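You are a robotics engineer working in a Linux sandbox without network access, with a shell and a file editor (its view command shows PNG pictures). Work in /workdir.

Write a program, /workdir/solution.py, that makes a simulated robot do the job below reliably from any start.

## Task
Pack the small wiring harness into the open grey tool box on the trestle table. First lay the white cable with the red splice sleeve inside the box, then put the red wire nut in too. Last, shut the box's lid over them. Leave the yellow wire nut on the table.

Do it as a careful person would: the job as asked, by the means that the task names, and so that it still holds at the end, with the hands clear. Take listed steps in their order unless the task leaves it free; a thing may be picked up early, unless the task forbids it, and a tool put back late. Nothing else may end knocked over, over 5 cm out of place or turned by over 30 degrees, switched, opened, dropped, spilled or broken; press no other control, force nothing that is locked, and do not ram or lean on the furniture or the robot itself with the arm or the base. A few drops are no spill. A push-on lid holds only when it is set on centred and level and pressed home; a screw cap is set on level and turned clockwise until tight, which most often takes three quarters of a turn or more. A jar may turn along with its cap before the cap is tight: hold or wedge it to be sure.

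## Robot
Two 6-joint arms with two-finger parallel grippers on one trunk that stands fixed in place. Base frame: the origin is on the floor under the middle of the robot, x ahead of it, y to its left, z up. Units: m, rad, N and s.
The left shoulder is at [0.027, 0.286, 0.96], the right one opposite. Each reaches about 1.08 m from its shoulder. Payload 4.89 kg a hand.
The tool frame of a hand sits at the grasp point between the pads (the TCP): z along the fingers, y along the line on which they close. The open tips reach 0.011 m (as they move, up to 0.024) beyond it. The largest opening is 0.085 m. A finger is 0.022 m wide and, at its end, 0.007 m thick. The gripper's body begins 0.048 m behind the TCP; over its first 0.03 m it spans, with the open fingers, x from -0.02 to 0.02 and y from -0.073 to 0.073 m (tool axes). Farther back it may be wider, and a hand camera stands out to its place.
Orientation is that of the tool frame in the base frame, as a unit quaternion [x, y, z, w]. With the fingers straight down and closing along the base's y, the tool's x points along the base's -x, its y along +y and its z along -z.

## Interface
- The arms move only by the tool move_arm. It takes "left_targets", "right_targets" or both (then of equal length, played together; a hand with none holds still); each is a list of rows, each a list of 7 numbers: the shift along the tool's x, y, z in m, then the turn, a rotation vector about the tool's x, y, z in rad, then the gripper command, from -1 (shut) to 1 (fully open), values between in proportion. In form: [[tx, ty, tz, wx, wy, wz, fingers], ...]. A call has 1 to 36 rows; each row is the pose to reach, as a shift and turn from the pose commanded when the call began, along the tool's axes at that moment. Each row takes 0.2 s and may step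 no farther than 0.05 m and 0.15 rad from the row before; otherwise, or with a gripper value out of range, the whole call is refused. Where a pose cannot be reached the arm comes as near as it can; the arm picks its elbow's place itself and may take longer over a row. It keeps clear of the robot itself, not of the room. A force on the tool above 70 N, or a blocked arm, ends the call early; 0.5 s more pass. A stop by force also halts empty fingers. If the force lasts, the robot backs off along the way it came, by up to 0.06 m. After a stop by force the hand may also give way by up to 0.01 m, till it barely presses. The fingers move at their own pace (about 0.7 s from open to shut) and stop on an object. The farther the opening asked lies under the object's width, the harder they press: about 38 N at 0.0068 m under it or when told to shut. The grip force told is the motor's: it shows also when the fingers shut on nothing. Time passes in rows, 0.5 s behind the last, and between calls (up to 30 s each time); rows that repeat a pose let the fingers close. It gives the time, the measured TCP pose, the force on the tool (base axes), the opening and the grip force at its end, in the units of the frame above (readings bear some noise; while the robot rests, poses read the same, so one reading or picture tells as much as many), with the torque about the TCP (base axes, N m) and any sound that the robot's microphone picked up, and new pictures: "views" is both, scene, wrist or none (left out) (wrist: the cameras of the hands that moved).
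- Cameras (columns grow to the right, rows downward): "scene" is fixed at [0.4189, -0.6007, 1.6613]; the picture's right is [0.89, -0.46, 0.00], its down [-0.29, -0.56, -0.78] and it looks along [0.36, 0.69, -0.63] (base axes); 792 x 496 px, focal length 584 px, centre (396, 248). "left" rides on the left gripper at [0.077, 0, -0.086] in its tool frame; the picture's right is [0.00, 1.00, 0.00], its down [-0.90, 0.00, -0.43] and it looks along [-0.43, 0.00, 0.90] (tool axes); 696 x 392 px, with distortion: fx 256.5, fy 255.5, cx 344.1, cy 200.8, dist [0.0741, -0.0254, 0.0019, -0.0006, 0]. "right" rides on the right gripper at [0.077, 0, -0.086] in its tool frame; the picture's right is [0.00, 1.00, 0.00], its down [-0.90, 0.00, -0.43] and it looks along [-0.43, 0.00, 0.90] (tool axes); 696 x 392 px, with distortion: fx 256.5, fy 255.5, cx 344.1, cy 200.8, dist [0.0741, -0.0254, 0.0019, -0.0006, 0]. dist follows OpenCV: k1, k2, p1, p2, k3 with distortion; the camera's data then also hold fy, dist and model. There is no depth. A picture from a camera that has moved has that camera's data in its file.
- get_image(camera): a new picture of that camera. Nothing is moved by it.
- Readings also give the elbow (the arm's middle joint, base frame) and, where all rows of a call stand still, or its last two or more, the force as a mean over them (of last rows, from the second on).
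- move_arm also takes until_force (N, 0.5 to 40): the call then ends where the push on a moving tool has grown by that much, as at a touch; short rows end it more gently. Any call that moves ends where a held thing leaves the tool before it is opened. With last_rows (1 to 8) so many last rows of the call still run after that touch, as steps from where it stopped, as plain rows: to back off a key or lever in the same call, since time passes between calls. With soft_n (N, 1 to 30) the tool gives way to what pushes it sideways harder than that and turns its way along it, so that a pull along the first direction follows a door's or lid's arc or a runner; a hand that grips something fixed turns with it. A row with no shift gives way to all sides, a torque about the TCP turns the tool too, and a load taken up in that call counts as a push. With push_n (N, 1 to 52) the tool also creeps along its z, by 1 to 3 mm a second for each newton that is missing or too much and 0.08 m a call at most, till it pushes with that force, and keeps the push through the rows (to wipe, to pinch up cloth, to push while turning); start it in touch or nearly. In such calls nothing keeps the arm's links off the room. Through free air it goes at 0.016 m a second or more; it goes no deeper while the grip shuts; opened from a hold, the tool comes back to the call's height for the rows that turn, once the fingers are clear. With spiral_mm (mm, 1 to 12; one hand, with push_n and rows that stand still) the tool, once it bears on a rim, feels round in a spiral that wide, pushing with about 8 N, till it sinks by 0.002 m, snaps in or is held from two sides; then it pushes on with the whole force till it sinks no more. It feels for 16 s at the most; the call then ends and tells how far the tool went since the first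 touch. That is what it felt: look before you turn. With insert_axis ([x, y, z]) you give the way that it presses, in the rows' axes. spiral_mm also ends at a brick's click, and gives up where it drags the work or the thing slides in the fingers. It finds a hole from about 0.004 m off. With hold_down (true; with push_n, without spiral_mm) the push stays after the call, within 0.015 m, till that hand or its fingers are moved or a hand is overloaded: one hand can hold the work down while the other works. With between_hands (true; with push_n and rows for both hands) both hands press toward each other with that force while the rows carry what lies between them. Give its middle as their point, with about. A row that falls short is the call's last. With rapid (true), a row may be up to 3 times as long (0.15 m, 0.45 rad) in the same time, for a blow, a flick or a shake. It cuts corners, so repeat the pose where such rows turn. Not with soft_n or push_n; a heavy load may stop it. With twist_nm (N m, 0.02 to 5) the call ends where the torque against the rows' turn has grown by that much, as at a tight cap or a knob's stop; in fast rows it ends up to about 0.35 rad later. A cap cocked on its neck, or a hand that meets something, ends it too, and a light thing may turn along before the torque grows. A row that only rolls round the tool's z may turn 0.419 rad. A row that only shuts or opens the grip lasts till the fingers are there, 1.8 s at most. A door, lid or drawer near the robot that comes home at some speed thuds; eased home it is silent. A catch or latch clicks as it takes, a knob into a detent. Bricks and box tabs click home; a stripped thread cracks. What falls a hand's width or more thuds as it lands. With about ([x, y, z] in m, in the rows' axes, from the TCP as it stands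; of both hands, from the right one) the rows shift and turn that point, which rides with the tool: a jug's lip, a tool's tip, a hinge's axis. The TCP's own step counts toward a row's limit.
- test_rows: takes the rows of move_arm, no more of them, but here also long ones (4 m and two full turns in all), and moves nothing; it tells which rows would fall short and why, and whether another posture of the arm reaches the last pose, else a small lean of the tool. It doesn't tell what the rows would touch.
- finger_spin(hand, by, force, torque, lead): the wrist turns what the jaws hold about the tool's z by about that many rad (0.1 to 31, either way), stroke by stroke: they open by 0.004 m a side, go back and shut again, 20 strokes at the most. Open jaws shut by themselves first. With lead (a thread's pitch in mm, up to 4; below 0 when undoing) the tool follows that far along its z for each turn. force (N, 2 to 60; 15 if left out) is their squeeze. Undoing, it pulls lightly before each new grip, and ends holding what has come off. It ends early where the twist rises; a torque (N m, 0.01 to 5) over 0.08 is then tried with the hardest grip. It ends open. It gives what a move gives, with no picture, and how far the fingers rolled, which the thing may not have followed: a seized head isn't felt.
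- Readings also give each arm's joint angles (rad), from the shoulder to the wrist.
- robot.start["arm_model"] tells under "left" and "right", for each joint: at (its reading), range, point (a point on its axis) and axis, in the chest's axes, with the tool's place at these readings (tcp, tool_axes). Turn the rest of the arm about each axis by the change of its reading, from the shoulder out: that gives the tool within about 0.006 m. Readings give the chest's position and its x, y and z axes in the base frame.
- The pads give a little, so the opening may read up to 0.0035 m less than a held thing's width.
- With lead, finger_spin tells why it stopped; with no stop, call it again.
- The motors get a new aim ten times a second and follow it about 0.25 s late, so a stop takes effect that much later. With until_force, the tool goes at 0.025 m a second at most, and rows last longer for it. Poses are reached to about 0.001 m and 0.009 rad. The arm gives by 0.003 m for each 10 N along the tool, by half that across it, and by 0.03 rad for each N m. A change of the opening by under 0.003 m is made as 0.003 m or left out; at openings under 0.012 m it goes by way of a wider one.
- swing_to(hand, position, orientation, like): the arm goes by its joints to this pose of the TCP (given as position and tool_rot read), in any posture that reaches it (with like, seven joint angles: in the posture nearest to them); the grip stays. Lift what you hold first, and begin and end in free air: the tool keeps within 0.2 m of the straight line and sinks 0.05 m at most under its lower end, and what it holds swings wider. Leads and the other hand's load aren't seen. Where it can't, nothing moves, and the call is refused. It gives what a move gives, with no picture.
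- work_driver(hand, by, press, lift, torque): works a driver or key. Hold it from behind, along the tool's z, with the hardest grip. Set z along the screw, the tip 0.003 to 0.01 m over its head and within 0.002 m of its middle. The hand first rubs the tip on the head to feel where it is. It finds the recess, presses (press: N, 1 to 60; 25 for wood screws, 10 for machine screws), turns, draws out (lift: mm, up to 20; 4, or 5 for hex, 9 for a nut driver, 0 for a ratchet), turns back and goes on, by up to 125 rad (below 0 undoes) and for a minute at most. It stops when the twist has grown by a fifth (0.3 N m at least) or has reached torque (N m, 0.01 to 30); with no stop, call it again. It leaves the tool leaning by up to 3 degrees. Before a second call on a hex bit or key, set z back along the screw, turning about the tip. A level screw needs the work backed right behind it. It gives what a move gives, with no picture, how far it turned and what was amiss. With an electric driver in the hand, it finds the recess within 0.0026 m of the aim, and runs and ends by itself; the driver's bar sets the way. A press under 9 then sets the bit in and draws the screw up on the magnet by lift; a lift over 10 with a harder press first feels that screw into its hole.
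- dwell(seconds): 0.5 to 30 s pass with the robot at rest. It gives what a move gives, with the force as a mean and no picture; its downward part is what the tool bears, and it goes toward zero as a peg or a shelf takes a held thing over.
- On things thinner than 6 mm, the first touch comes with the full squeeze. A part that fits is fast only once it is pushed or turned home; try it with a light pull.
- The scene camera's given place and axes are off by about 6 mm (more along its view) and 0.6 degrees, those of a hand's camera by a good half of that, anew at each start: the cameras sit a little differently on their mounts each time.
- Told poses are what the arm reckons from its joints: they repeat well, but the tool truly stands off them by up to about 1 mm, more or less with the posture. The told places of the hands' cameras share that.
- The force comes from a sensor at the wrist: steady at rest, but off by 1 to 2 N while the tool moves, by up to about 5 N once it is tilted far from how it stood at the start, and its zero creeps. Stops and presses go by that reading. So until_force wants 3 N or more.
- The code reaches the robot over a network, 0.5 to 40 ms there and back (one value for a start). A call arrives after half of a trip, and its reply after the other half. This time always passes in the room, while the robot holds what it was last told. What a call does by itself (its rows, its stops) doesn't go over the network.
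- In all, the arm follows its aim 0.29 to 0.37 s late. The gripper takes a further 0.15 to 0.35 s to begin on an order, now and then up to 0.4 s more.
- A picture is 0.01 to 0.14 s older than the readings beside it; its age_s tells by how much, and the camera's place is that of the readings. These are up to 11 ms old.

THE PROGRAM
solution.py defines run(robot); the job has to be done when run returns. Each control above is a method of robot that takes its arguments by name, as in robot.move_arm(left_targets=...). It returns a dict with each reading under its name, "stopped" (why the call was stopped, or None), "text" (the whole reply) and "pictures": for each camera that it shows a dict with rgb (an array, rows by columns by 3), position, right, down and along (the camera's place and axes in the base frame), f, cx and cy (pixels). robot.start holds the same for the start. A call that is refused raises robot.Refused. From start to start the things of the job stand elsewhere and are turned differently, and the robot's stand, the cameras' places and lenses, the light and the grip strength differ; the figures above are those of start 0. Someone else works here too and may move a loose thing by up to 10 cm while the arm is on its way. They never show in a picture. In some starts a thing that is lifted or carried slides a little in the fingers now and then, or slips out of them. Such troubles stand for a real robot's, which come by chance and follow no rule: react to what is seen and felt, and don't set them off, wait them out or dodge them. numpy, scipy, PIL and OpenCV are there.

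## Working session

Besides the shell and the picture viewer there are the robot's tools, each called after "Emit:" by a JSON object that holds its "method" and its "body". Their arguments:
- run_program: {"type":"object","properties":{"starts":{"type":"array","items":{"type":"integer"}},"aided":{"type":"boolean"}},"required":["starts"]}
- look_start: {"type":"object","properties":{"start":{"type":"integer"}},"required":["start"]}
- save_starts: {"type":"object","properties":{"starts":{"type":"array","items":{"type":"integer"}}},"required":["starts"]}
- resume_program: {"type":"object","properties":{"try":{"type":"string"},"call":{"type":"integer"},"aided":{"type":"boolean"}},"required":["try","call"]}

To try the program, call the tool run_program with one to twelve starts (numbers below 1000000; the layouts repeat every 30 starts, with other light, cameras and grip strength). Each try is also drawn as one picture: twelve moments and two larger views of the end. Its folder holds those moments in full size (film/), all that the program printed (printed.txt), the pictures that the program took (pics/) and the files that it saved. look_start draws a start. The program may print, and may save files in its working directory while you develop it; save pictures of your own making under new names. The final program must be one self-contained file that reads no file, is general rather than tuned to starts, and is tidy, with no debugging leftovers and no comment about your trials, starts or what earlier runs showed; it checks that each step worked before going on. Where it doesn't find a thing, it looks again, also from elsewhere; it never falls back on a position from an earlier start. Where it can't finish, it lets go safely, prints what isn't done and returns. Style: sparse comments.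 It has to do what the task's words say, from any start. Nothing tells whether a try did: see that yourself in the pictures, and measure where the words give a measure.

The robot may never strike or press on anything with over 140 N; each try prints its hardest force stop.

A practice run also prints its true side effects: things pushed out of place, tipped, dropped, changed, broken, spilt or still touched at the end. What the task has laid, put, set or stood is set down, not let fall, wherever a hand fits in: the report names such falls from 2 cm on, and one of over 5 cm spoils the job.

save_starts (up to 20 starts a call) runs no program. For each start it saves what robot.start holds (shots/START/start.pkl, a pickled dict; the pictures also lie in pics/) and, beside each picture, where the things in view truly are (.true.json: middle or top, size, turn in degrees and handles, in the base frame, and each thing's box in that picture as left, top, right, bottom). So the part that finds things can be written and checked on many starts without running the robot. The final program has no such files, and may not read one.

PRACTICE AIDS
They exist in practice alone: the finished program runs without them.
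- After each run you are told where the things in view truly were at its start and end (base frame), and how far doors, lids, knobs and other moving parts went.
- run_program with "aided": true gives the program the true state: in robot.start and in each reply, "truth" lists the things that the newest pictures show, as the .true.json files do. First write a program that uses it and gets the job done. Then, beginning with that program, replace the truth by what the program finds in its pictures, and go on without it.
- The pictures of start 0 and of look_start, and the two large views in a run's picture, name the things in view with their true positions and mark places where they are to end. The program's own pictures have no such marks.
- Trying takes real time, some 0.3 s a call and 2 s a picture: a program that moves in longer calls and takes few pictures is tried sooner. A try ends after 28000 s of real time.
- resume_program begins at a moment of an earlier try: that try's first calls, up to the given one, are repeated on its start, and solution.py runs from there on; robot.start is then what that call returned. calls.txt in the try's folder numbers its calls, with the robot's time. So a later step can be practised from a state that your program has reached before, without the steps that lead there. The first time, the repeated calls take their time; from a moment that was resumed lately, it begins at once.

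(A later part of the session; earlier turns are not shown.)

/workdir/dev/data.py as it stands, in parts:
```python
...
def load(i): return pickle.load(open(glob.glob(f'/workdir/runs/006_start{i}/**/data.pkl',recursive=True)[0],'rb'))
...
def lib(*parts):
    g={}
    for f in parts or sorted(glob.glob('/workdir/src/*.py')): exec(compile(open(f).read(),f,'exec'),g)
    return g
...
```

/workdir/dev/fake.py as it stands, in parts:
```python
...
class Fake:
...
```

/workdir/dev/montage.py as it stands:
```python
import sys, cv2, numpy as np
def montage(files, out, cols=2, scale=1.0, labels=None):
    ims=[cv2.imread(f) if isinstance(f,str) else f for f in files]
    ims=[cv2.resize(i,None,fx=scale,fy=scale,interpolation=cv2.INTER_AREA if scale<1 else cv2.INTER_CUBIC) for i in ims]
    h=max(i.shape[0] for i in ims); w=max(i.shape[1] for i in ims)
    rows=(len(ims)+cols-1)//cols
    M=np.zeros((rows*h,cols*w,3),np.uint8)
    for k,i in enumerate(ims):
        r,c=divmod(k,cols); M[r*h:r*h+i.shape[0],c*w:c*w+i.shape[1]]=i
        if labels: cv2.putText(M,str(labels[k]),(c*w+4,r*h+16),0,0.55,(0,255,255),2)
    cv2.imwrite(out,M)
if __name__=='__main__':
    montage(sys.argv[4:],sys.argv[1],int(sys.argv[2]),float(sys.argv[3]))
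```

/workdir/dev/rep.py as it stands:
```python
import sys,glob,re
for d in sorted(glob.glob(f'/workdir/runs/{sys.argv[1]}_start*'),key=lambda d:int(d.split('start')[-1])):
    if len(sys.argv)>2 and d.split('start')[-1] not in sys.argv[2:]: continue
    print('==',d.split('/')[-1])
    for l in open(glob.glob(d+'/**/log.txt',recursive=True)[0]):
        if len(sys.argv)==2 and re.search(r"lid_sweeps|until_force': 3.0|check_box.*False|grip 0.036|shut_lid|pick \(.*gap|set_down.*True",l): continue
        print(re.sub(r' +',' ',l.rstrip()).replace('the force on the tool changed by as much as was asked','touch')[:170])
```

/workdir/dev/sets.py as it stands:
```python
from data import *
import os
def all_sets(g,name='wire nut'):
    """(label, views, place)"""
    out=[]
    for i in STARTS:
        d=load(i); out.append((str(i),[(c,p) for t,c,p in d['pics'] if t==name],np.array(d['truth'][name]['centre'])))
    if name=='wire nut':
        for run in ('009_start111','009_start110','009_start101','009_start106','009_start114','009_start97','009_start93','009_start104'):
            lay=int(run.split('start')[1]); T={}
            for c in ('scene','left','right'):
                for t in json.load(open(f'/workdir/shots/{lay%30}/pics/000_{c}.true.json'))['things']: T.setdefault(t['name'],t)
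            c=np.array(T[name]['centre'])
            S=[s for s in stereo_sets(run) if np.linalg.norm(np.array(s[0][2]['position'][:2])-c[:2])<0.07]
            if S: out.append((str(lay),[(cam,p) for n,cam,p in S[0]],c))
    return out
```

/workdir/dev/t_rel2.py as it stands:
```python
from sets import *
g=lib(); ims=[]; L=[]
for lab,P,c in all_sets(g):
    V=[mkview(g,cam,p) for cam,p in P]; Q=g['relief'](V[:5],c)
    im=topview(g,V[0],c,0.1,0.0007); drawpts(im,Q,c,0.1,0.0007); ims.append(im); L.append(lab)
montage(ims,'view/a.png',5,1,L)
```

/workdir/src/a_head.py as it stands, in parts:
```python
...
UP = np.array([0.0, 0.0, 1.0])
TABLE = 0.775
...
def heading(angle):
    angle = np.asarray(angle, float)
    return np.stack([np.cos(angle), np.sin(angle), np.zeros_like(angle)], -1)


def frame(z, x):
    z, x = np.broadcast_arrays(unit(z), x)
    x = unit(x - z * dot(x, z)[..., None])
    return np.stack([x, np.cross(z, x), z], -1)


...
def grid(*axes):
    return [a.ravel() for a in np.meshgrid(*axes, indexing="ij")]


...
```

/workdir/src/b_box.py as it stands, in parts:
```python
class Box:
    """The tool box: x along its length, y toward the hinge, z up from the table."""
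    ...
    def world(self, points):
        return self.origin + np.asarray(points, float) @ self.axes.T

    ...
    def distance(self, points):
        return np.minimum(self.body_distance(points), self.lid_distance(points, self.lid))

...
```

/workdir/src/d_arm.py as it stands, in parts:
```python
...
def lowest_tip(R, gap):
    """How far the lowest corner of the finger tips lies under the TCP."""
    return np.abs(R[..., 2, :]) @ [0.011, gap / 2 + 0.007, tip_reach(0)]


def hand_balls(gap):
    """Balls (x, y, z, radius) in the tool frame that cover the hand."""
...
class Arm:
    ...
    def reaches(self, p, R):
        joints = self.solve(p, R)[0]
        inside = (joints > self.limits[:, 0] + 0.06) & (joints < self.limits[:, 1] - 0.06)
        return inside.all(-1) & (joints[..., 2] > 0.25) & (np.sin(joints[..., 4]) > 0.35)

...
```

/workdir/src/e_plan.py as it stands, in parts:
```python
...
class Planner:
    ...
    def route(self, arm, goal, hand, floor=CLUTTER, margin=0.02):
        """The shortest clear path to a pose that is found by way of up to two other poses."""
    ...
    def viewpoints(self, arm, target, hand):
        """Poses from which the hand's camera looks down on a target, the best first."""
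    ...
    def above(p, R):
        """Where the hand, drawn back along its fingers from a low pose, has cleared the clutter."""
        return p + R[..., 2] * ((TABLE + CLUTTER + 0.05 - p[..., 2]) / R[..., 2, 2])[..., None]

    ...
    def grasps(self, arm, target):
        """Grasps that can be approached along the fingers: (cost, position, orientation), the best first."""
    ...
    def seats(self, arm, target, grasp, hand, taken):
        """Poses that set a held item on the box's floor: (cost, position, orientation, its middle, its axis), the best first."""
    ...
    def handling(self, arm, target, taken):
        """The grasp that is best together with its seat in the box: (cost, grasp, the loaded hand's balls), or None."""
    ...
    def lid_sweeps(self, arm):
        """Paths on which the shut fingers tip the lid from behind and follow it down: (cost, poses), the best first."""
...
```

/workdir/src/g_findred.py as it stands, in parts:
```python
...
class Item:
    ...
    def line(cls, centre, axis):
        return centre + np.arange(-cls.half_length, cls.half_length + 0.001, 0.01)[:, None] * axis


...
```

Emit:
{"method": "run_program", "body": {"starts": [117], "aided": true}}

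```text
start 117: the program ran to its end; ended at 310 s after 135 calls; force stops 0; side effects: none; picture: runs/010_start117/film.png
truly, at the start (base frame, m): sleeved cable splice middle [0.692, 0.15, 0.78], turned -117.0 degrees; tool box middle [0.692, -0.284, 0.836], turned 88.0 degrees; wire nut middle [0.97, 0.379, 0.788], turned 41.0 degrees; tool box lid middle [0.517, -0.278, 0.992], turned to 105.0 degrees (shut 0.0, open 105.0)
truly, at the end (base frame, m): sleeved cable splice middle [0.68, -0.233, 0.785], turned -122.0 degrees; tool box middle [0.692, -0.284, 0.836], turned 88.0 degrees; wire nut middle [0.692, -0.257, 0.792], turned -15.0 degrees; tool box lid middle [0.693, -0.284, 0.942], turned to -0.0 degrees (shut 0.0, open 105.0)
truly, parts that move: tool box lid turns from 0 (shut) to 105 (open) degrees: 105 at the start, -0 to 105 on the way, -0 at the end; screw gun chuck turns from 0 (shut) to 360 (open) degrees: -0 at the start, -0 to -0 on the way, -0 at the end; screw gun direction switch slides from 0 (shut) to 8 (open) mm: 0 at the start, 0 to 0 on the way, 0 at the end; screw gun trigger slides from 0 (shut) to 8 (open) mm: -0 at the start, -0 to -0 on the way, -0 at the end; pack five release button turns from 0 (shut) to 12 (open) degrees: -0 at the start, -0 to -0 on the way, -0 at the end; third cleat screw slides from 0 (shut) to 16 (open) mm: -0 at the start, -0 to -0 on the way, -0 at the end; first cleat screw slides from 0 (shut) to 10 (open) mm: 0 at the start, 0 to 0 on the way, 0 at the end; pack six release button turns from 0 (shut) to 12 (open) degrees: -0 at the start, -0 to -0 on the way, -0 at the end
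```

```bash
cd /workdir && python3 dev/t_rel2.py && python3 dev/rep.py 009 110 111 | cut -c1-200; python3 - <<'E'
import json
for t in json.load(open('/workdir/shots/21/pics/000_scene.true.json'))['things']: print(t)
E
```

```text
== 009_start110
[ 5.5] find_box (6.2s) [0.8953 0.0233] 189.9 err [3.3 1.3] -0.1
[ 30.2] measure (1.3s) the cable [ 0.4221 -0.0149 0.7817] yaw 78 ground 0.775 mount [ 1.4 0.1 -1.3] miss 0.6 pts 222 ERR [1.1 1.1 1.7]
[ 30.2] handling (0.2s) left [0.4272 0.0085 0.8025] z [-0.04 -0.17 -0.98] y [ 0.98 -0.21 0. ] cost 7.5
[ 46.7] grip 0 -> 0.0 [0.4276 0.0083 0.8021] F [0.1 0. 0. ]
[ 49.0] grip 0.036 -> 0.036 [0.4276 0.0083 0.8021] F [ 0.2 0.2 -0.1]
[ 52.1] pick (0.2s) None
[ 54.8] measure (0.4s) the cable at [ 0.4221 -0.0149 0.7817]: none
[ 68.1] measure (1.3s) the cable [0.3961 0.0792 0.7813] yaw 77 ground 0.775 mount [ 1.4 0.5 -2.6] miss 0.5 pts 234 ERR [1.1 1.2 1.3]
[ 68.1] handling (0.1s) left [0.3961 0.0792 0.801 ] z [ 0. 0. -1.] y [ 0.98 -0.22 0. ] cost 2.7
[ 86.0] grip 0 -> 0.012 [0.3961 0.0791 0.8008] F [-0.3 0.5 -0.2]
[ 89.1] pick (0.2s) left gap 0.012
[ 93.6] check_box (0.9s) False [0.8953 0.0233] 189.9 err [3.3 1.3] -0.1
[ 106.2] grip 0.036 -> 0.036 [0.8215 0.01 0.8034] F [0. 0.4 0.2]
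[ 109.3] set_down (0.0s) True at [0.8214 0.0103 0.8057] local [0.075 0. 0.0307]
[ 109.3] pack (4.6s) the cable [0.0765 0.0002 0.011 ]
[ 124.9] measure (1.3s) the red wire nut [0.5306 0.3117 0.7817] yaw 150 ground 0.775 mount [ 1.2 -0.2 -1.2] miss 0.3 pts 2222 ERR [ 0.6 0.7 -6.3]
[ 124.9] handling (3.8s) left [0.5306 0.3081 0.8025] z [ 0. 0.17 -0.98] y [-1. 0. 0.] cost 21.1
[ 141.0] . left {'until_force': 6.0} [0.5315 0.3017 0.8375] F [0. 0.6 1.1] gap 0.0364 stopped in row 3 (left hand): touch; the c []
[ 143.7] pick (3.8s) None
[ 158.3] measure (0.5s) the red wire nut at [0.5306 0.3117 0.7817]: none
[ 171.6] measure (0.6s) the red wire nut at [0.5306 0.3117 0.7817]: none
[ 174.4] measure (0.3s) the red wire nut at [0.7 0.2 0.775]: none
[ 184.9] measure (0.3s) the red wire nut at [ 0.7 -0.1 0.775]: none
[ 194.8] measure (0.3s) the red wire nut at [0.7 0.42 0.775]: none
[ 202.9] measure (0.3s) the red wire nut at [ 0.7 -0.4 0.775]: none
[ 214.1] measure (0.2s) the red wire nut at [0.95 0.2 0.775]: none
[ 226.7] measure (0.2s) the red wire nut at [ 0.95 -0.1 0.775]: none
[ 237.9] measure (0.2s) the red wire nut at [0.95 0.42 0.775]: none
[ 249.9] measure (0.2s) the red wire nut at [ 0.95 -0.4 0.775]: none
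[ 259.7] measure (0.4s) the red wire nut at [0.45 0.2 0.775]: none
[ 267.1] measure (0.4s) the red wire nut at [ 0.45 -0.1 0.775]: none
[ 274.2] measure (0.3s) the red wire nut at [0.45 0.42 0.775]: none
[ 280.7] measure (0.3s) the red wire nut at [ 0.45 -0.4 0.775]: none
[ 288.3] measure (0.2s) the red wire nut at [0.7997 0.5602 0.782 ]: none
[ 291.5] measure (0.3s) the red wire nut at [0.7768 0.2758 0.782 ]: none
[ 306.3] measure (1.2s) the red wire nut [0.5304 0.3118 0.7813] yaw 144 ground 0.775 mount [ 1.2 -0. -3. ] miss 0.5 pts 2241 ERR [ 0.4 0.8 -6.7]
[ 306.3] handling (2.2s) left [0.5293 0.3196 0.8025] z [ 0.03 -0.17 -0.98] y [-0.99 -0.15 0. ] cost 18.5
[ 324.6] grip 0 -> 0.0152 [0.5282 0.3198 0.8027] F [0.4 0. 0.8]
[ 327.7] pick (2.3s) left gap 0.0152
[ 339.4] check_box (0.9s) False [0.8953 0.0233] 189.9 err [3.3 1.3] -0.1
[ 352.3] grip 0.036 -> 0.036 [0.9599 0.0335 0.8078] F [0.9 0.1 0.4]
[ 355.4] set_down (0.0s) True at [0.959 0.0341 0.8097] local [-0.0646 0.0004 0.0347]
[ 355.4] pack (15.0s) the red wire nut [-0.0772 -0.0004 0.011 ]
[ 355.4] lid_sweeps (0.7s) left 2 cost 0.0160 [ 0.15 -0.0609 0.2439] z [ 0.42 -0.37 -0.83] y [-0.85 -0.49 -0.2 ]
[ 355.4] lid_sweeps (0.7s) right 293 cost -0.0031 [ 0.15 -0.0609 0.2439] z [ 0. 0. -1.] y [0.97 0.26 0. ]
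[ 386.8] !! heard: click
[ 393.6] . right {'until_force': 3.0} [0.7347 0.0573 0.9771] F [-0.5 -0.2 0.5] gap 0.0 stopped in row 31 (right hand): touch; the []
[ 393.6] lid_height (0.0s) -0.0014495423640953353
[ 395.9] . right {'push_n': 15.0} [0.7345 0.0572 0.977 ] F [-2. -1. 15.6] gap 0.0 None []
[ 399.5] . right {'until_force': 3.0} [0.7347 0.0571 0.977 ] F [-0.5 -0.2 0.3] gap 0.0 stopped in row 11 (right hand): touch; the []
[ 399.5] lid_height (0.0s) -0.0015236934620815878
[ 401.2] shut_lid (1.5s)
[ 405.7] cpu 27.6
== 009_start111
[ 5.1] find_box (5.8s) [ 0.8653 -0.028 ] 5.1 err [4.3 4. ] 0.1
[ 28.7] measure (1.3s) the cable [ 0.4526 -0.0621 0.7819] yaw 130 ground 0.775 mount [-3.6 -3.2 -1.1] miss 0.7 pts 204 ERR [ 0.6 -0.1 1.9]
[ 28.7] handling (0.9s) left none
[ 28.7] handling (0.2s) right [ 0.4373 -0.0437 0.8025] z [ 0.11 -0.13 -0.98] y [0.77 0.64 0. ] cost 7.1
[ 53.1] grip 0 -> 0.0122 [ 0.4374 -0.0429 0.8027] F [-0.3 0.8 0.9]
[ 56.1] pick (1.1s) right gap 0.0122
[ 60.5] check_box (0.9s) False [ 0.8653 -0.028 ] 5.1 err [4.3 4. ] 0.1
[ 71.2] . right {'until_force': 4.0} [ 0.8418 -0.0298 0.8064] F [0.1 0.7 0.5] gap 0.0122 stopped in row 8 (right hand): touch; the []
[ 73.4] grip 0.036 -> 0.0357 [ 0.8418 -0.0298 0.8064] F [0.4 1.2 0.6]
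[ 76.4] set_down (0.0s) True at [ 0.8414 -0.0301 0.8066] local [-0.0239 0. 0.0316]
[ 76.4] pack (3.6s) the cable [0.0017 0.0012 0.011 ]
[ 98.7] measure (1.2s) the red wire nut [0.5019 0.1422 0.7821] yaw 59 ground 0.775 mount [-3.1 -3.2 -0.4] miss 0.6 pts 914 ERR [ 0.9 -1.8 -5.9]
[ 98.7] handling (1.4s) left none
[ 98.7] handling (1.3s) right [0.4998 0.1348 0.8025] z [ 0.05 0.17 -0.98] y [-0.96 0.28 0. ] cost 13.1
[ 120.8] . right {'until_force': 4.0} [0.4994 0.1342 0.8058] F [ 0.5 0.1 -0.3] gap 0.0361 stopped in row 8 (right hand): touch; the []
[ 123.8] pick (2.8s) None
[ 145.8] measure (1.1s) the red wire nut [0.5018 0.1423 0.7821] yaw -138 ground 0.775 mount [-3.1 -3.4 -0.2] miss 0.7 pts 931 ERR [ 0.8 -1.7 -5.9]
[ 145.8] handling (1.3s) left none
[ 145.8] handling (1.3s) right [0.5018 0.1423 0.801 ] z [ 0. 0. -1.] y [-0.98 -0.21 0. ] cost 19.7
[ 166.3] . right {'until_force': 6.0} [0.5026 0.1418 0.8356] F [0.6 1. 0.5] gap 0.0361 stopped in row 3 (right hand): touch; the []
[ 168.9] pick (2.7s) None
[ 192.3] measure (1.2s) the red wire nut [0.5017 0.1424 0.7821] yaw -153 ground 0.775 mount [-3. -3.3 -0.5] miss 0.7 pts 904 ERR [ 0.7 -1.6 -5.9]
[ 192.3] handling (1.5s) left none
[ 192.3] handling (1.1s) right [0.4975 0.136 0.8025] z [ 0.1 0.14 -0.98] y [-0.83 0.55 0. ] cost 11.3
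[ 211.2] . right {'until_force': 6.0} [0.4946 0.1314 0.8337] F [0.2 0.4 1.2] gap 0.0357 stopped in row 3 (right hand): touch; the []
[ 214.0] pick (2.7s) None
[ 235.8] measure (1.2s) the red wire nut [0.5019 0.1424 0.7818] yaw 48 ground 0.775 mount [-3. -3.1 -1.4] miss 0.6 pts 872 ERR [ 0.9 -1.6 -6.2]
[ 235.8] handling (1.4s) left none
[ 235.8] handling (1.3s) right [0.5022 0.1347 0.8025] z [-0.01 0.17 -0.98] y [-1. -0.05 0. ] cost 17.1
[ 260.9] grip 0 -> 0.0148 [0.502 0.1346 0.8027] F [ 1.3 -0.6 -0.6]
[ 263.9] pick (2.7s) right gap 0.0148
[ 268.9] check_box (0.9s) False [ 0.8653 -0.028 ] 5.1 err [4.3 4. ] 0.1
[ 279.6] . right {'until_force': 4.0} [ 0.7478 -0.0402 0.8067] F [ 0.4 0. -0.1] gap 0.0148 stopped in row 9 (right hand): touch; the []
[ 281.6] grip 0.036 -> 0.0365 [ 0.7478 -0.0402 0.8067] F [ 0.5 -0.3 -0.4]
[ 284.6] set_down (0.0s) True at [ 0.7484 -0.0403 0.8067] local [-0.1176 -0.002 0.0317]
[ 284.6] pack (17.1s) the red wire nut [-0.131 -0.0015 0.011 ]
[ 284.6] lid_sweeps (0.7s) left 450 cost -0.0030 [-0.15 -0.0609 0.2439] z [ 0. -0. -1.] y [ 1. -0. 0.]
[ 284.6] lid_sweeps (0.7s) right 76 cost 0.0033 [-0.1 -0.0609 0.2439] z [ 0.28 0.25 -0.93] y [ 0.94 -0.25 0.21]
[ 322.4] . left {'until_force': 3.0} [ 0.7204 -0.1026 0.9854] F [ 0.3 -0.2 1.3] gap 0.0 stopped in row 26 (left hand): touch; the []
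[ 322.4] lid_height (0.0s) 0.006874580399539476
[ 324.6] . left {'push_n': 15.0} [ 0.7206 -0.1039 0.9793] F [ 1.8 -4.3 15.8] gap 0.0 None []
[ 324.6] !! heard: click
[ 328.0] . left {'until_force': 3.0} [ 0.7207 -0.1024 0.9793] F [0.5 0. 0.6] gap 0.0 stopped in row 10 (left hand): touch; the []
[ 328.0] lid_height (0.0s) 0.0007745803995393707
[ 329.6] shut_lid (1.4s)
[ 335.2] cpu 28.3
{'name': 'sleeved cable splice', 'centre': [0.452, -0.062, 0.78], 'size': [0.17, 0.012, 0.01], 'yaw': -50.0, 'tilt': 0, 'foot_top_z': [0.775, 0.785], 'box': [222, 406, 299, 445]}
{'name': 'tool box', 'centre': [0.861, -0.032, 0.836], 'size': [0.4, 0.208, 0.123], 'yaw': 5.0, 'tilt': 0, 'foot_top_z': [0.775, 0.898], 'box': [334, 236, 553, 413]}
{'name': 'wire nut', 'centre': [0.501, 0.143, 0.788], 'size': [0.024, 0.017, 0.026], 'yaw': 64.0, 'tilt': 0, 'foot_top_z': [0.775, 0.801], 'box': [252, 328, 260, 341]}
{'name': 'tool box lid', 'centre': [0.845, 0.142, 0.992], 'handles': [[0.846, 0.134, 1.104]], 'moves': 'turns', 'axis': [-1.0, -0.09, 0.0], 'pivot': [0.851, 0.074, 0.899], 'now': 105.0, 'shut_open': [0.0, 105.0], 'box': [302, 142, 491, 302]}
```

View /workdir/view/a.png

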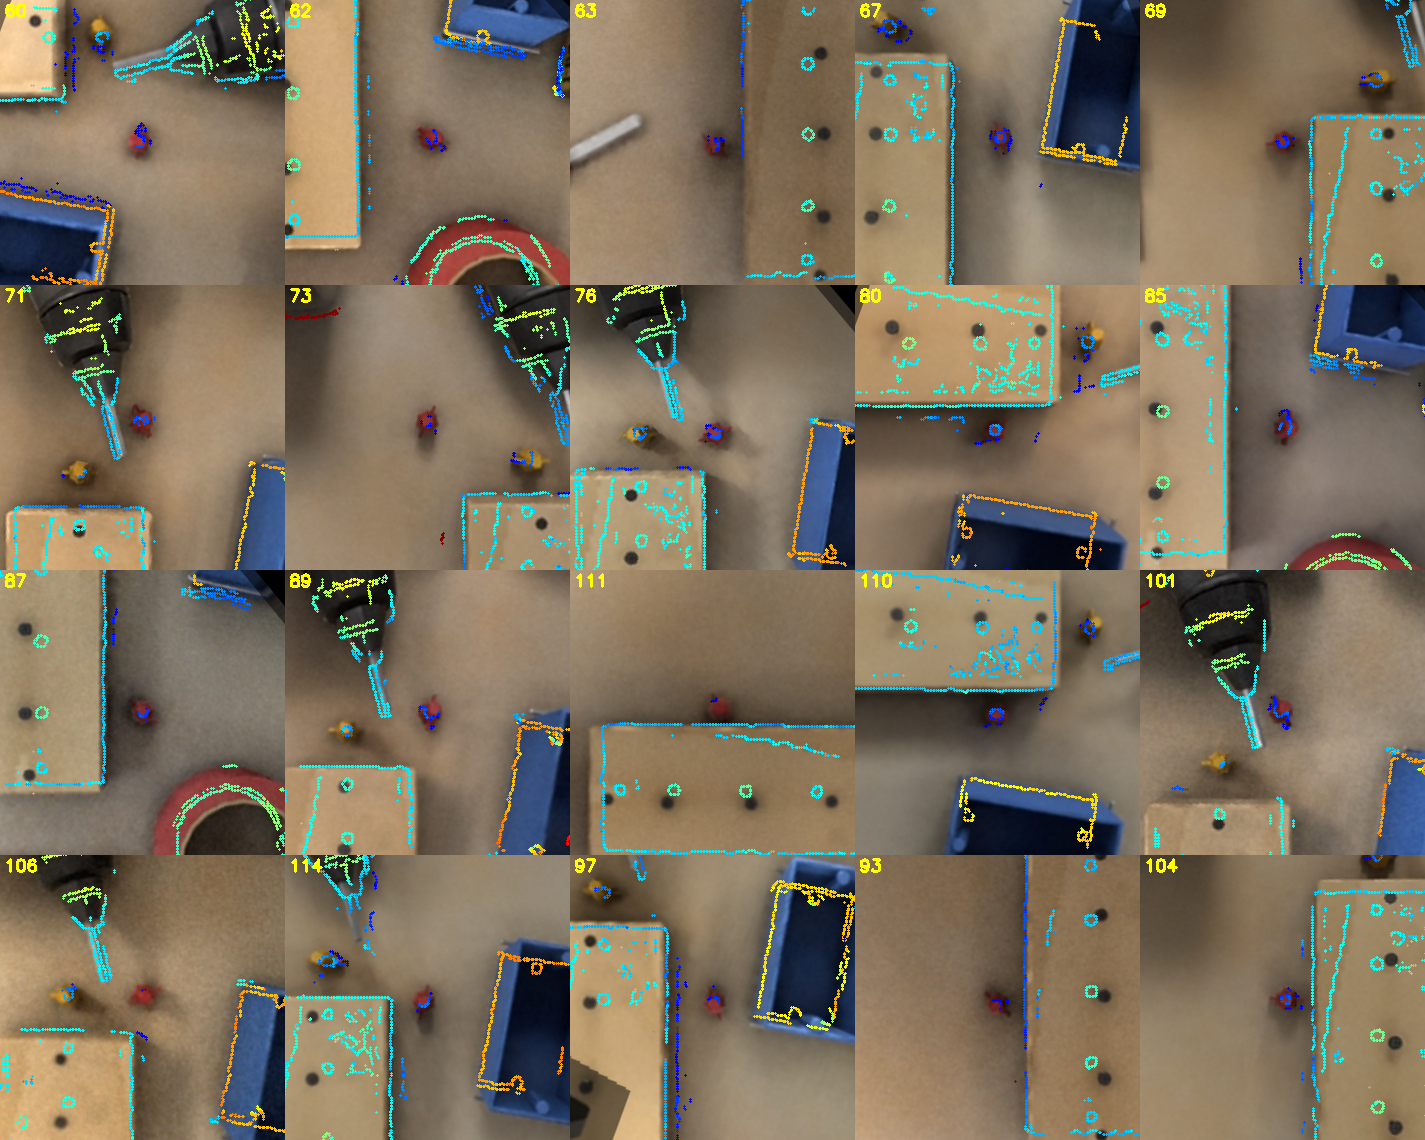

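```bash
cd /workdir && cat dev/t_plan2.py dev/t_feat.py dev/fake.py dev/tab.py; python3 dev/tab.py
```

```text
from data import *
import time
from fake import Fake
g=lib(); np.set_printoptions(precision=2,suppress=True,linewidth=200)
def alltruth(i):
    T={}
    for c in ('scene','left','right'):
        for t in json.load(open(f'shots/{i}/pics/000_{c}.true.json'))['things']: T.setdefault(t['name'],t)
    return T
for i in range(30):
    T=alltruth(i); b=T['tool box']; P=g['Planner'](); P.box=g['Box'](*b['centre'][:2],np.radians(b['yaw']))
    R=Fake(i); arms=[g['Arm'](R,n,[]) for n in ('left','right')]; arm=arms[0]; s=f'{i:2d} '; taken=np.zeros((0,3))
    for name,item in (('sleeved cable splice',g['Cable']),('wire nut',g['Nut'])):
        t=g['Target'].__new__(g['Target']); t.item=item; t.centre=np.r_[T[name]['centre'][:2],0.782]; t.ground=0.775; t.axis=g['heading'](np.radians(T[name]['yaw'])); t.clutter=np.zeros((0,3))
        t0=time.time()
        for arm in arms:
            H=P.handling(arm,t,taken)
            if H: break
        if not H: s+='| NONE '; continue
        k=arm.name[0]; p,Rr=H[1]; hand=H[2]; S=[q[1:] for q in P.seats(arm,t,(p,Rr),hand,taken)]; k+=' c%.0f room %.0f'%(H[0]*1000,1000*P.room(arm,S[0][0][None],S[0][1][None],hand,taken)[0])
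        arm.p,arm.R=P.above(p,Rr),Rr
        path=P.route(arm,(P.above(*S[0][:2]),S[0][1]),hand)
        s+=f'| {name[:3]} k{k} lean {np.degrees(np.arccos(-Rr[2,2])):.0f} seats {len(S)} {P.box.local(S[0][2])[:2]} lean {np.degrees(np.arccos(-S[0][1][2,2])):.0f} route {path and len(path)} {time.time()-t0:.1f}s '
        taken=item.line(S[0][2],S[0][3])+[0,0,0.015]
    print(s)
from data import *
g=lib(); T=0.775
def feats(p):
    z=T+0.01; ax,l,w=p.shape(z); S=p.surround(z); own=np.median(p.view.log[p.view.index(p.pixels)],0)
    wood=((S[:,0]-S[:,2]>0.12)&(S[:,1]-own[1]>0.35)&(g['redness'](S)<0.25)).mean()
    c=p.place(z); n=np.cross([0,0,1],ax); t=np.linspace(0.038,0.078,10)[:,None]; W=[]
    for s in (-1,1):
        m=p.view.colours(c+s*t*ax)[:,2]; sd=np.maximum(p.view.colours(c+s*t*ax+0.014*n)[:,2],p.view.colours(c+s*t*ax-0.014*n)[:,2]); W.append(np.median(m-sd))
    return [p.area(z)*1e4,l*1e3,w*1e3,wood,p.peak,min(W),max(W)]
R={}
def add(v,tr,tag,i):
    for p in g['patches'](v):
        if not p.whole: continue
        c=p.place(T+0.01); tol=0.04 if tag=='scene' else 0.02
        k='nut' if np.linalg.norm(c[:2]-tr['wire nut']['centre'][:2])<tol else 'cab' if np.linalg.norm(c[:2]-tr['sleeved cable splice']['centre'][:2])<tol else 'oth'
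        R.setdefault((tag,k),[]).append(feats(p)+[i,*c[:2]])
for i in range(40):
    for c,p in pickle.load(open(f'shots/{i}/start.pkl','rb'))['pictures'].items(): add(mkview(g,c,p),truth(i),'scene' if c=='scene' else 'far',i)
for i in STARTS:
    d=load(i)
    for t,c,p in d['pics']: add(mkview(g,c,p),d['truth'],'scene' if c=='scene' else 'far' if t in('start','survey') else 'near',i)
np.set_printoptions(suppress=True,precision=2,linewidth=200)
for k in sorted(R):
    A=np.array(R[k]); print(k,len(A))
    if k[1]!='oth': print(np.percentile(A[:,:7],[0,5,50,95,100],axis=0))
    elif k[0]=='near':
        B=A[(A[:,0]<6)&(A[:,0]>1)&(A[:,1]<36)]; print(B[np.argsort(-B[:,3])[:12]])
        B=A[(A[:,1]<75)&(A[:,1]>40)&(A[:,2]<25)]; print(B[np.argsort(-B[:,5])[:5]])
import pickle,json,numpy as np
from scipy.spatial.transform import Rotation as Ro
class Fake:
    class Refused(Exception): pass
    def __init__(s,i):
        s.start=pickle.load(open(f'shots/{i}/start.pkl','rb')); s.start['truth']=json.load(open(f'shots/{i}/pics/000_scene.true.json'))['things']
        s.state={k:v for k,v in s.start.items()}; s.calls=0; s.rows=0
    def move_arm(s,left_targets=None,right_targets=None,**k):
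        s.calls+=1
        for n,T in (('left',left_targets),('right',right_targets)):
            if T is None: continue
            T=np.array(T); s.rows+=len(T); assert len(T)<=36
            Z=np.vstack([np.zeros(7),T]); assert np.linalg.norm(np.diff(Z[:,:3],axis=0),axis=1).max()<=0.05
            r=Ro.from_rotvec(Z[:,3:6]); assert (r[:-1].inv()*r[1:]).magnitude().max()<=0.15
            R=Ro.from_quat(s.state[n+'_tool_rot']); s.state[n+'_position']=list(s.state[n+'_position']+R.apply(T[-1,:3])); s.state[n+'_tool_rot']=list((R*r[-1]).as_quat())
            s.state[n+'_finger_gap']=(T[-1,6]+1)/2*0.085
        return dict(s.state)
    def get_image(s,camera): return dict(s.state)
import json,pickle,sys
for i in map(int,sys.argv[1:]):
    T={}
    for c in ('scene','left','right'):
        for t in json.load(open(f'shots/{i}/pics/000_{c}.true.json'))['things']: T[t['name']]=t
    s=f'{i:2d} '
    for n in sorted(T):
        t=T[n]
        if 'lid' in n: s+=f"| lid piv{t['pivot']} ax{t['axis']} {t['now']} h{t['handles']}"
        else: s+=f"| {n[:6]} {t['centre']} y{t.get('yaw')} t{t.get('tilt')}"
    print(s.replace(', ',','))
```

```bash
cd /workdir && cat > dev/lay.py <<'E'
from data import *
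def alltruth(i):
    T={}
    for c in ('scene','left','right'):
        for t in json.load(open(f'/workdir/shots/{i%30}/pics/000_{c}.true.json'))['things']: T.setdefault(t['name'],t)
    return T
if __name__=='__main__':
  for i in range(30):
    T=alltruth(i); b,c,n=T['tool box'],T['sleeved cable splice'],T['wire nut']
    print(f"{i:2d} box {b['centre'][:2]} {b['yaw']:.0f} | cable {c['centre'][:2]} {c['yaw']:.0f} | nut {n['centre'][:2]} {n['yaw']:.0f}")
E
python3 dev/lay.py; python3 dev/t_plan2.py 2>&1 | cut -c1-190
```

```text
 0 box [0.889, -0.047] 4 | cable [0.391, 0.118] 92 | nut [0.671, 0.273] 99
 1 box [0.69, -0.1] -90 | cable [0.665, 0.39] 48 | nut [0.982, 0.312] -93
 2 box [0.733, -0.158] 84 | cable [0.71, 0.304] -104 | nut [1.045, 0.362] 39
 3 box [0.74, -0.2] -90 | cable [0.758, 0.26] 152 | nut [0.884, 0.238] -138
 4 box [0.74, -0.1] -90 | cable [0.792, 0.269] 124 | nut [0.88, 0.221] 137
 5 box [0.701, -0.197] -86 | cable [0.703, 0.284] 98 | nut [0.832, 0.144] -82
 6 box [0.69, -0.15] -90 | cable [0.742, 0.322] 12 | nut [0.996, 0.285] -8
 7 box [0.69, -0.15] -90 | cable [0.686, 0.339] 125 | nut [0.977, 0.232] 70
 8 box [0.736, -0.089] 99 | cable [0.664, 0.354] -54 | nut [0.889, 0.26] -123
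 9 box [0.708, -0.14] 91 | cable [0.724, 0.197] -93 | nut [0.835, 0.197] 173
10 box [0.69, -0.1] -90 | cable [0.683, 0.442] 26 | nut [0.823, 0.177] -147
11 box [0.69, -0.15] -90 | cable [0.696, 0.166] -104 | nut [0.942, 0.12] 63
12 box [0.69, -0.15] -90 | cable [0.748, 0.293] -68 | nut [0.968, 0.183] 112
13 box [0.706, -0.188] 86 | cable [0.735, 0.283] -110 | nut [0.879, 0.079] 116
14 box [0.717, -0.06] 82 | cable [0.782, 0.384] 161 | nut [0.886, 0.254] 3
15 box [0.74, -0.2] -90 | cable [0.754, 0.307] -92 | nut [1.008, 0.127] 148
16 box [0.69, -0.1] -90 | cable [0.679, 0.226] 143 | nut [0.952, 0.205] -23
17 box [0.677, -0.261] 89 | cable [0.641, 0.108] -37 | nut [0.974, 0.116] 152
18 box [0.74, -0.2] -90 | cable [0.745, 0.273] 107 | nut [0.888, 0.21] 96
19 box [0.686, -0.113] 86 | cable [0.63, 0.319] 30 | nut [0.823, 0.208] -100
20 box [0.892, 0.022] -170 | cable [0.421, -0.016] 77 | nut [0.53, 0.311] 137
21 box [0.861, -0.032] 5 | cable [0.452, -0.062] -50 | nut [0.501, 0.143] 64
22 box [0.69, -0.15] -90 | cable [0.641, 0.314] -156 | nut [0.964, 0.166] 84
23 box [0.74, -0.15] -90 | cable [0.7, 0.359] 100 | nut [1.038, 0.303] 3
24 box [0.667, -0.342] -96 | cable [0.711, 0.023] -48 | nut [0.967, 0.183] -76
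25 box [0.747, -0.077] 92 | cable [0.763, 0.423] -27 | nut [1.035, 0.341] 99
26 box [0.718, -0.24] -83 | cable [0.734, 0.217] 51 | nut [1.001, 0.092] 164
27 box [0.692, -0.284] 88 | cable [0.692, 0.15] -117 | nut [0.97, 0.379] 41
28 box [0.674, -0.117] 89 | cable [0.723, 0.295] 169 | nut [0.945, 0.13] -49
29 box [0.691, -0.065] -92 | cable [0.723, 0.443] -21 | nut [0.957, 0.193] -78
/workdir/dev/t_plan2.py:23: RuntimeWarning: invalid value encountered in arccos
  s+=f'| {name[:3]} k{k} lean {np.degrees(np.arccos(-Rr[2,2])):.0f} seats {len(S)} {P.box.local(S[0][2])[:2]} lean {np.degrees(np.arccos(-S[0][1][2,2])):.0f} route {path and len(path)} {time
 0 | sle kr c3 room 26 lean 0 seats 263 [-0.05  0.  ] lean 0 route 2 1.2s | wir kr c11 room 20 lean 20 seats 262 [ 0.07 -0.01] lean 20 route 3 2.9s 
 1 | sle kl c2 room 26 lean 0 seats 399 [-0.08  0.  ] lean 0 route 2 0.3s | wir kl c7 room 25 lean 10 seats 398 [0.02 0.02] lean 10 route 2 1.7s 
 2 | sle kl c22 room 13 lean 30 seats 21 [-0.03  0.03] lean 31 route 2 1.1s | wir kl c22 room 14 lean 20 seats 14 [ 0.1 -0. ] lean 9 route 2 1.3s 
 3 | sle kl c3 room 26 lean 0 seats 248 [-0.08  0.  ] lean 0 route 2 0.3s | wir kl c5 room 24 lean 10 seats 332 [0.02 0.02] lean 10 route 2 1.0s 
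 4 | sle kl c2 room 26 lean 0 seats 371 [-0.05  0.  ] lean 0 route 2 0.3s | wir kl c4 room 24 lean 10 seats 342 [0.1  0.01] lean 10 route 2 1.3s 
 5 | sle kl c2 room 25 lean 0 seats 359 [-0.05  0.  ] lean 0 route 2 0.3s | wir kl c5 room 24 lean 10 seats 352 [0.05 0.02] lean 10 route 2 1.2s 
 6 | sle kl c2 room 26 lean 0 seats 370 [-0.05  0.  ] lean 0 route 2 0.3s | wir kl c5 room 24 lean 10 seats 367 [0.1  0.01] lean 10 route 2 0.9s 
 7 | sle kl c2 room 24 lean 0 seats 378 [-0.05  0.  ] lean nan route 2 0.3s | wir kl c7 room 25 lean 10 seats 314 [0.1  0.01] lean 10 route 2 1.7s 
 8 | sle kl c7 room 19 lean 10 seats 134 [0.07 0.  ] lean 10 route 2 0.5s | wir kl c10 room 20 lean 10 seats 289 [-0.    0.03] lean 13 route 2 1.6s 
 9 | sle kl c10 room 17 lean 0 seats 66 [0.05 0.01] lean 9 route 2 0.8s | wir kl c17 room 16 lean 10 seats 104 [-0.05  0.01] lean 21 route 2 1.6s 
10 | sle kl c3 room 26 lean 0 seats 398 [-0.05  0.  ] lean 0 route 2 0.3s | wir kl c3 room 24 lean 0 seats 392 [ 0.05 -0.  ] lean 0 route 2 1.2s 
11 | sle kl c2 room 25 lean 0 seats 380 [-0.05  0.  ] lean 0 route 2 0.3s | wir kl c6 room 25 lean 10 seats 376 [0.1  0.01] lean 10 route 2 1.2s 
12 | sle kl c2 room 26 lean 0 seats 378 [-0.05  0.  ] lean 0 route 2 0.3s | wir kl c6 room 20 lean 10 seats 341 [ 0.07 -0.  ] lean 10 route 2 1.4s 
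13 | sle kl c15 room 19 lean 10 seats 38 [0.02 0.03] lean 21 route 2 1.1s | wir kl c22 room 12 lean 10 seats 52 [0.07 0.  ] lean 12 route 2 1.3s 
14 | sle kl c14 room 16 lean 10 seats 23 [0.07 0.01] lean 13 route 2 1.2s | wir kl c22 room 10 lean 10 seats 26 [0.12 0.03] lean 13 route 2 1.8s 
15 | sle kl c2 room 26 lean 0 seats 248 [-0.08  0.  ] lean 0 route 2 0.3s | wir kl c7 room 24 lean 20 seats 291 [ 0.07 -0.  ] lean 20 route 2 0.7s 
16 | sle kl c1 room 26 lean 0 seats 394 [-0.05  0.  ] lean 0 route 2 0.3s | wir kl c4 room 24 lean 10 seats 381 [0.1  0.01] lean 10 route 2 1.3s 
17 | sle kl c12 room 16 lean 20 seats 50 [-0.    0.01] lean 20 route 2 0.8s | wir kl c21 room 13 lean 10 seats 53 [ 0.12 -0.01] lean 3 route 2 1.2s 
18 | sle kl c4 room 26 lean 0 seats 248 [-0.08  0.  ] lean 0 route 2 0.3s | wir kl c5 room 24 lean 10 seats 335 [0.02 0.02] lean 10 route 2 1.0s 
19 | sle kl c13 room 16 lean 10 seats 82 [0.07 0.01] lean 13 route 2 1.2s | wir kl c16 room 13 lean 0 seats 118 [0.02 0.  ] lean 9 route 2 1.8s 
20 | sle kl c3 room 25 lean 0 seats 206 [0.07 0.  ] lean 0 route 2 0.3s | wir kl c5 room 24 lean 10 seats 305 [-0.03  0.02] lean 10 route 2 1.4s 
21 | sle kr c2 room 25 lean 0 seats 348 [-0.05 -0.  ] lean 0 route 2 1.0s | wir kr c4 room 24 lean 10 seats 339 [0.05 0.02] lean 10 route 2 2.7s 
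22 | sle kl c2 room 25 lean 0 seats 370 [-0.05  0.  ] lean 0 route 2 0.3s | wir kl c6 room 25 lean 10 seats 377 [0.05 0.02] lean 10 route 2 1.4s 
23 | sle kl c3 room 25 lean 0 seats 356 [-0.05  0.  ] lean 0 route 2 0.3s | wir kl c7 room 24 lean 20 seats 311 [ 0.1 -0. ] lean 20 route 2 0.8s 
24 | sle kl c5 room 20 lean 10 seats 75 [-0.05  0.01] lean 10 route 2 0.4s | wir kl c13 room 17 lean 10 seats 109 [-0.   -0.02] lean 16 route 2 0.9s 
25 | sle kl c14 room 16 lean 10 seats 73 [0.07 0.02] lean 13 route 2 1.1s | wir kl c21 room 18 lean 20 seats 85 [-0.03  0.03] lean 26 route 2 1.5s 
26 | sle kl c2 room 25 lean 0 seats 184 [-0.08  0.  ] lean nan route 2 0.3s | wir kl c7 room 22 lean 20 seats 273 [0.05 0.  ] lean 20 route 2 0.8s 
27 | sle kl c14 room 13 lean 20 seats 22 [0.05 0.02] lean 20 route 2 1.0s | wir kl c28 room 9 lean 10 seats 24 [ 0.02 -0.02] lean 16 route 2 1.2s 
28 | sle kl c11 room 19 lean 10 seats 122 [0.07 0.02] lean 13 route 2 1.0s | wir kl c16 room 17 lean 10 seats 133 [-0.05  0.03] lean 24 route 2 1.7s 
29 | sle kl c2 room 25 lean 0 seats 399 [-0.05 -0.  ] lean 0 route 2 0.3s | wir kl c6 room 20 lean 10 seats 377 [0.07 0.  ] lean 10 route 2 1.7s 
```

```bash
cd /workdir && cat > dev/t_mc.py <<'E'
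from data import *
import time
from fake import Fake
g=lib(); np.set_printoptions(precision=2,suppress=True,linewidth=200)
seed=int(sys.argv[1]); rng=np.random.default_rng(seed); U=rng.uniform
R=Fake(1)
def mk(n):
    try: return g['Arm'](R,n)
    except TypeError: return g['Arm'](R,n,[])
def layout():
    k=rng.random()
    if k<0.75:
        b=[U(0.66,0.755),U(-0.36,-0.04),(90 if k<0.6 else -90)+U(-11,11)]
        c=[U(0.62,0.8),min(b[1]+U(0.31,0.56),0.5)]; n=[U(0.82,1.05),min(b[1]+U(0.27,0.67),0.45)]
    else:
        b=[U(0.84,0.92),U(-0.08,0.08),(0 if k<0.9 else 180)+U(-11,11)]
        c=[U(0.38,0.5),b[1]+U(-0.08,0.17)]; n=[U(0.48,0.72),b[1]+U(0.17,0.34)]
    if rng.random()<0.25: c=list(np.array(c)+0.1*g['heading'](U(0,6.3))[:2])
    return b,c+[U(0,180)],n+[0]
bad=0
for i in range(int(sys.argv[2])):
    b,c,n=layout(); P=g['Planner'](); P.box=g['Box'](b[0],b[1],np.radians(b[2]))
    if P.box.distance(np.array([[*c[:2],0.79]]))[0]<0.09 or P.box.distance(np.array([[*n[:2],0.79]]))[0]<0.06: continue
    arms=[mk('left'),mk('right')]; s=''; taken=np.zeros((0,3)); ok=True
    for q,item in ((c,g['Cable']),(n,g['Nut'])):
        t=g['Target'].__new__(g['Target']); t.item=item; t.centre=np.r_[q[:2],0.782]; t.ground=0.775; t.axis=g['heading'](np.radians(q[2])); t.clutter=np.zeros((0,3))
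        if not any(P.viewpoints(a,t.centre,g['hand_balls'](0.085)) for a in arms): s+='| NOVIEW '; ok=False
        for arm in arms:
            H=P.handling(arm,t,taken)
            if H: break
        if not H: s+=f'| {item.name} NONE grasps {[len(P.grasps(a,t)) for a in arms]}'; ok=False; continue
        p,Rr=H[1]; hand=H[2]; S=[q[1:] for q in P.seats(arm,t,(p,Rr),hand,taken)]
        room=1000*P.room(arm,S[0][0][None],S[0][1][None],hand,taken)[0]
        s+=f'| {arm.name[0]} c{H[0]*1000:.0f} room {room:.0f} '
        arm.p,arm.R=P.above(p,Rr),Rr
        if not any(P.route(arm,(P.above(*q[:2]),q[1]),hand) for q in S[:3]): s+='NOROUTE '; ok=False
        taken=item.line(S[0][2],S[0][3])+[0,0,0.015]
    L=[len(P.lid_sweeps(a)) for a in arms]; s+=f'| lid {L}'; ok&=sum(L)>0
    print('ok ' if ok else 'BAD',np.array(b),np.array(c),np.array(n[:2]),s,flush=True)
E
(OMP_NUM_THREADS=1 python3 dev/t_mc.py 1 100 > view/mc1.txt 2>&1 &) ; OMP_NUM_THREADS=1 timeout 560 python3 dev/t_mc.py 2 100 > view/mc2.txt 2>&1; sleep 10; cat view/mc?.txt | cut -c1-3 | sort | uniq -c; grep -h BAD view/mc?.txt
```

```text
      5 BAD
    192 ok 
BAD [ 0.74 -0.3  80.79] [0.77 0.23 1.28] [1.02 0.16] | r c28 room 12 | the red wire nut NONE grasps [635, 0]| lid [0, 2106]
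BAD [ 0.74 -0.34 87.48] [  0.72   0.12 116.79] [0.88 0.09] | r c54 room 4 | the red wire nut NONE grasps [1355, 2]| lid [0, 2074]
BAD [ 0.69 -0.35 85.35] [ 0.76 -0.04 65.35] [0.86 0.04] | l c23 room 11 | the red wire nut NONE grasps [1327, 0]| lid [127, 2062]
BAD [ 0.73 -0.34 83.97] [  0.67   0.15 177.68] [0.94 0.08] | r c35 room 8 | the red wire nut NONE grasps [1036, 0]| lid [0, 2092]
BAD [ 0.75 -0.36 85.66] [ 0.76 -0.   43.73] [0.9  0.25] | the cable NONE grasps [75, 0]| the red wire nut NONE grasps [1561, 0]| lid [0, 2096]
```

```bash
cd /workdir && cat > dev/t_hard.py <<'E'
from data import *
import time
from fake import Fake
g=lib(); np.set_printoptions(precision=3,suppress=True,linewidth=200)
R_=Fake(1)
def mk(n):
    try: return g['Arm'](R_,n)
    except TypeError: return g['Arm'](R_,n,[])
arm=mk('left')
globals().update({k:g[k] for k in 'grid frame heading turn UP TABLE lowest_tip hand_balls Box'.split()})
for b in ([0.74,-0.3,80.79],[0.74,-0.34,87.48],[0.69,-0.35,85.35],[0.73,-0.34,83.97],[0.75,-0.36,85.66],[0.692,-0.284,88]):
    P=g['Planner'](); P.box=Box(b[0],b[1],np.radians(b[2]))
    x,y,lean,bear,roll=grid(np.arange(-0.05,0.18,0.025),np.arange(-0.06,0.061,0.02),np.radians([0,10,20,30,40,50]),np.radians(np.arange(-120,1,20)),np.radians(np.arange(0,360,20)))
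    z=np.sin(lean)[:,None]*heading(bear)-np.cos(lean)[:,None]*UP
    R=frame(z,heading(roll)); tip=P.box.world(np.column_stack([x,y,0*x])); p=tip-0.02*z; p[:,2]=TABLE+0.006+lowest_tip(R,0.036)
    keep=np.flatnonzero(arm.reaches(p,R)&arm.reaches(P.above(p,R),R))
    room=P.room(arm,p[keep],R[keep],hand_balls(0.036)); o=np.argsort(-room)[:3]
    print(b,len(keep),(room>0.003).sum())
    for i in o: j=keep[i]; print('   ',round(room[i]*1000),x[j].round(3),y[j].round(3),np.degrees([lean[j],bear[j],roll[j]]))
E
python3 dev/t_hard.py
```

```text
[0.74, -0.3, 80.79] 28946 0
    -7 0.05 -0.02 [  30. -100.  200.]
    -7 0.05 -0.02 [  30. -100.  140.]
    -7 0.05 -0.02 [  30. -100.  160.]
[0.74, -0.34, 87.48] 24424 0
    1 0.025 0.0 [  40. -100.  220.]
    1 0.05 0.0 [  30. -100.  220.]
    1 0.05 0.0 [  30. -100.  300.]
[0.69, -0.35, 85.35] 30050 7
    9 0.075 -0.02 [  20. -100.  220.]
    7 0.025 0.04 [  40. -120.  220.]
    6 0.025 -0.02 [  30. -100.  220.]
[0.73, -0.34, 83.97] 25305 0
    -5 0.05 0.06 [  40. -120.    0.]
    -5 0.05 0.06 [  40. -120.  300.]
    -6 0.05 0.06 [  40. -120.   20.]
[0.75, -0.36, 85.66] 19371 0
    -7 0.05 0.02 [  40. -100.  220.]
    -9 0.05 -0.04 [ 40. -80. 160.]
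    -9 0.05 -0.04 [ 40. -80. 220.]
[0.692, -0.284, 88] 38903 124
    16 0.025 0.02 [  30. -120.  240.]
    16 0.0 0.02 [  30. -120.  240.]
    15 0.025 0.02 [  30. -120.  280.]
```

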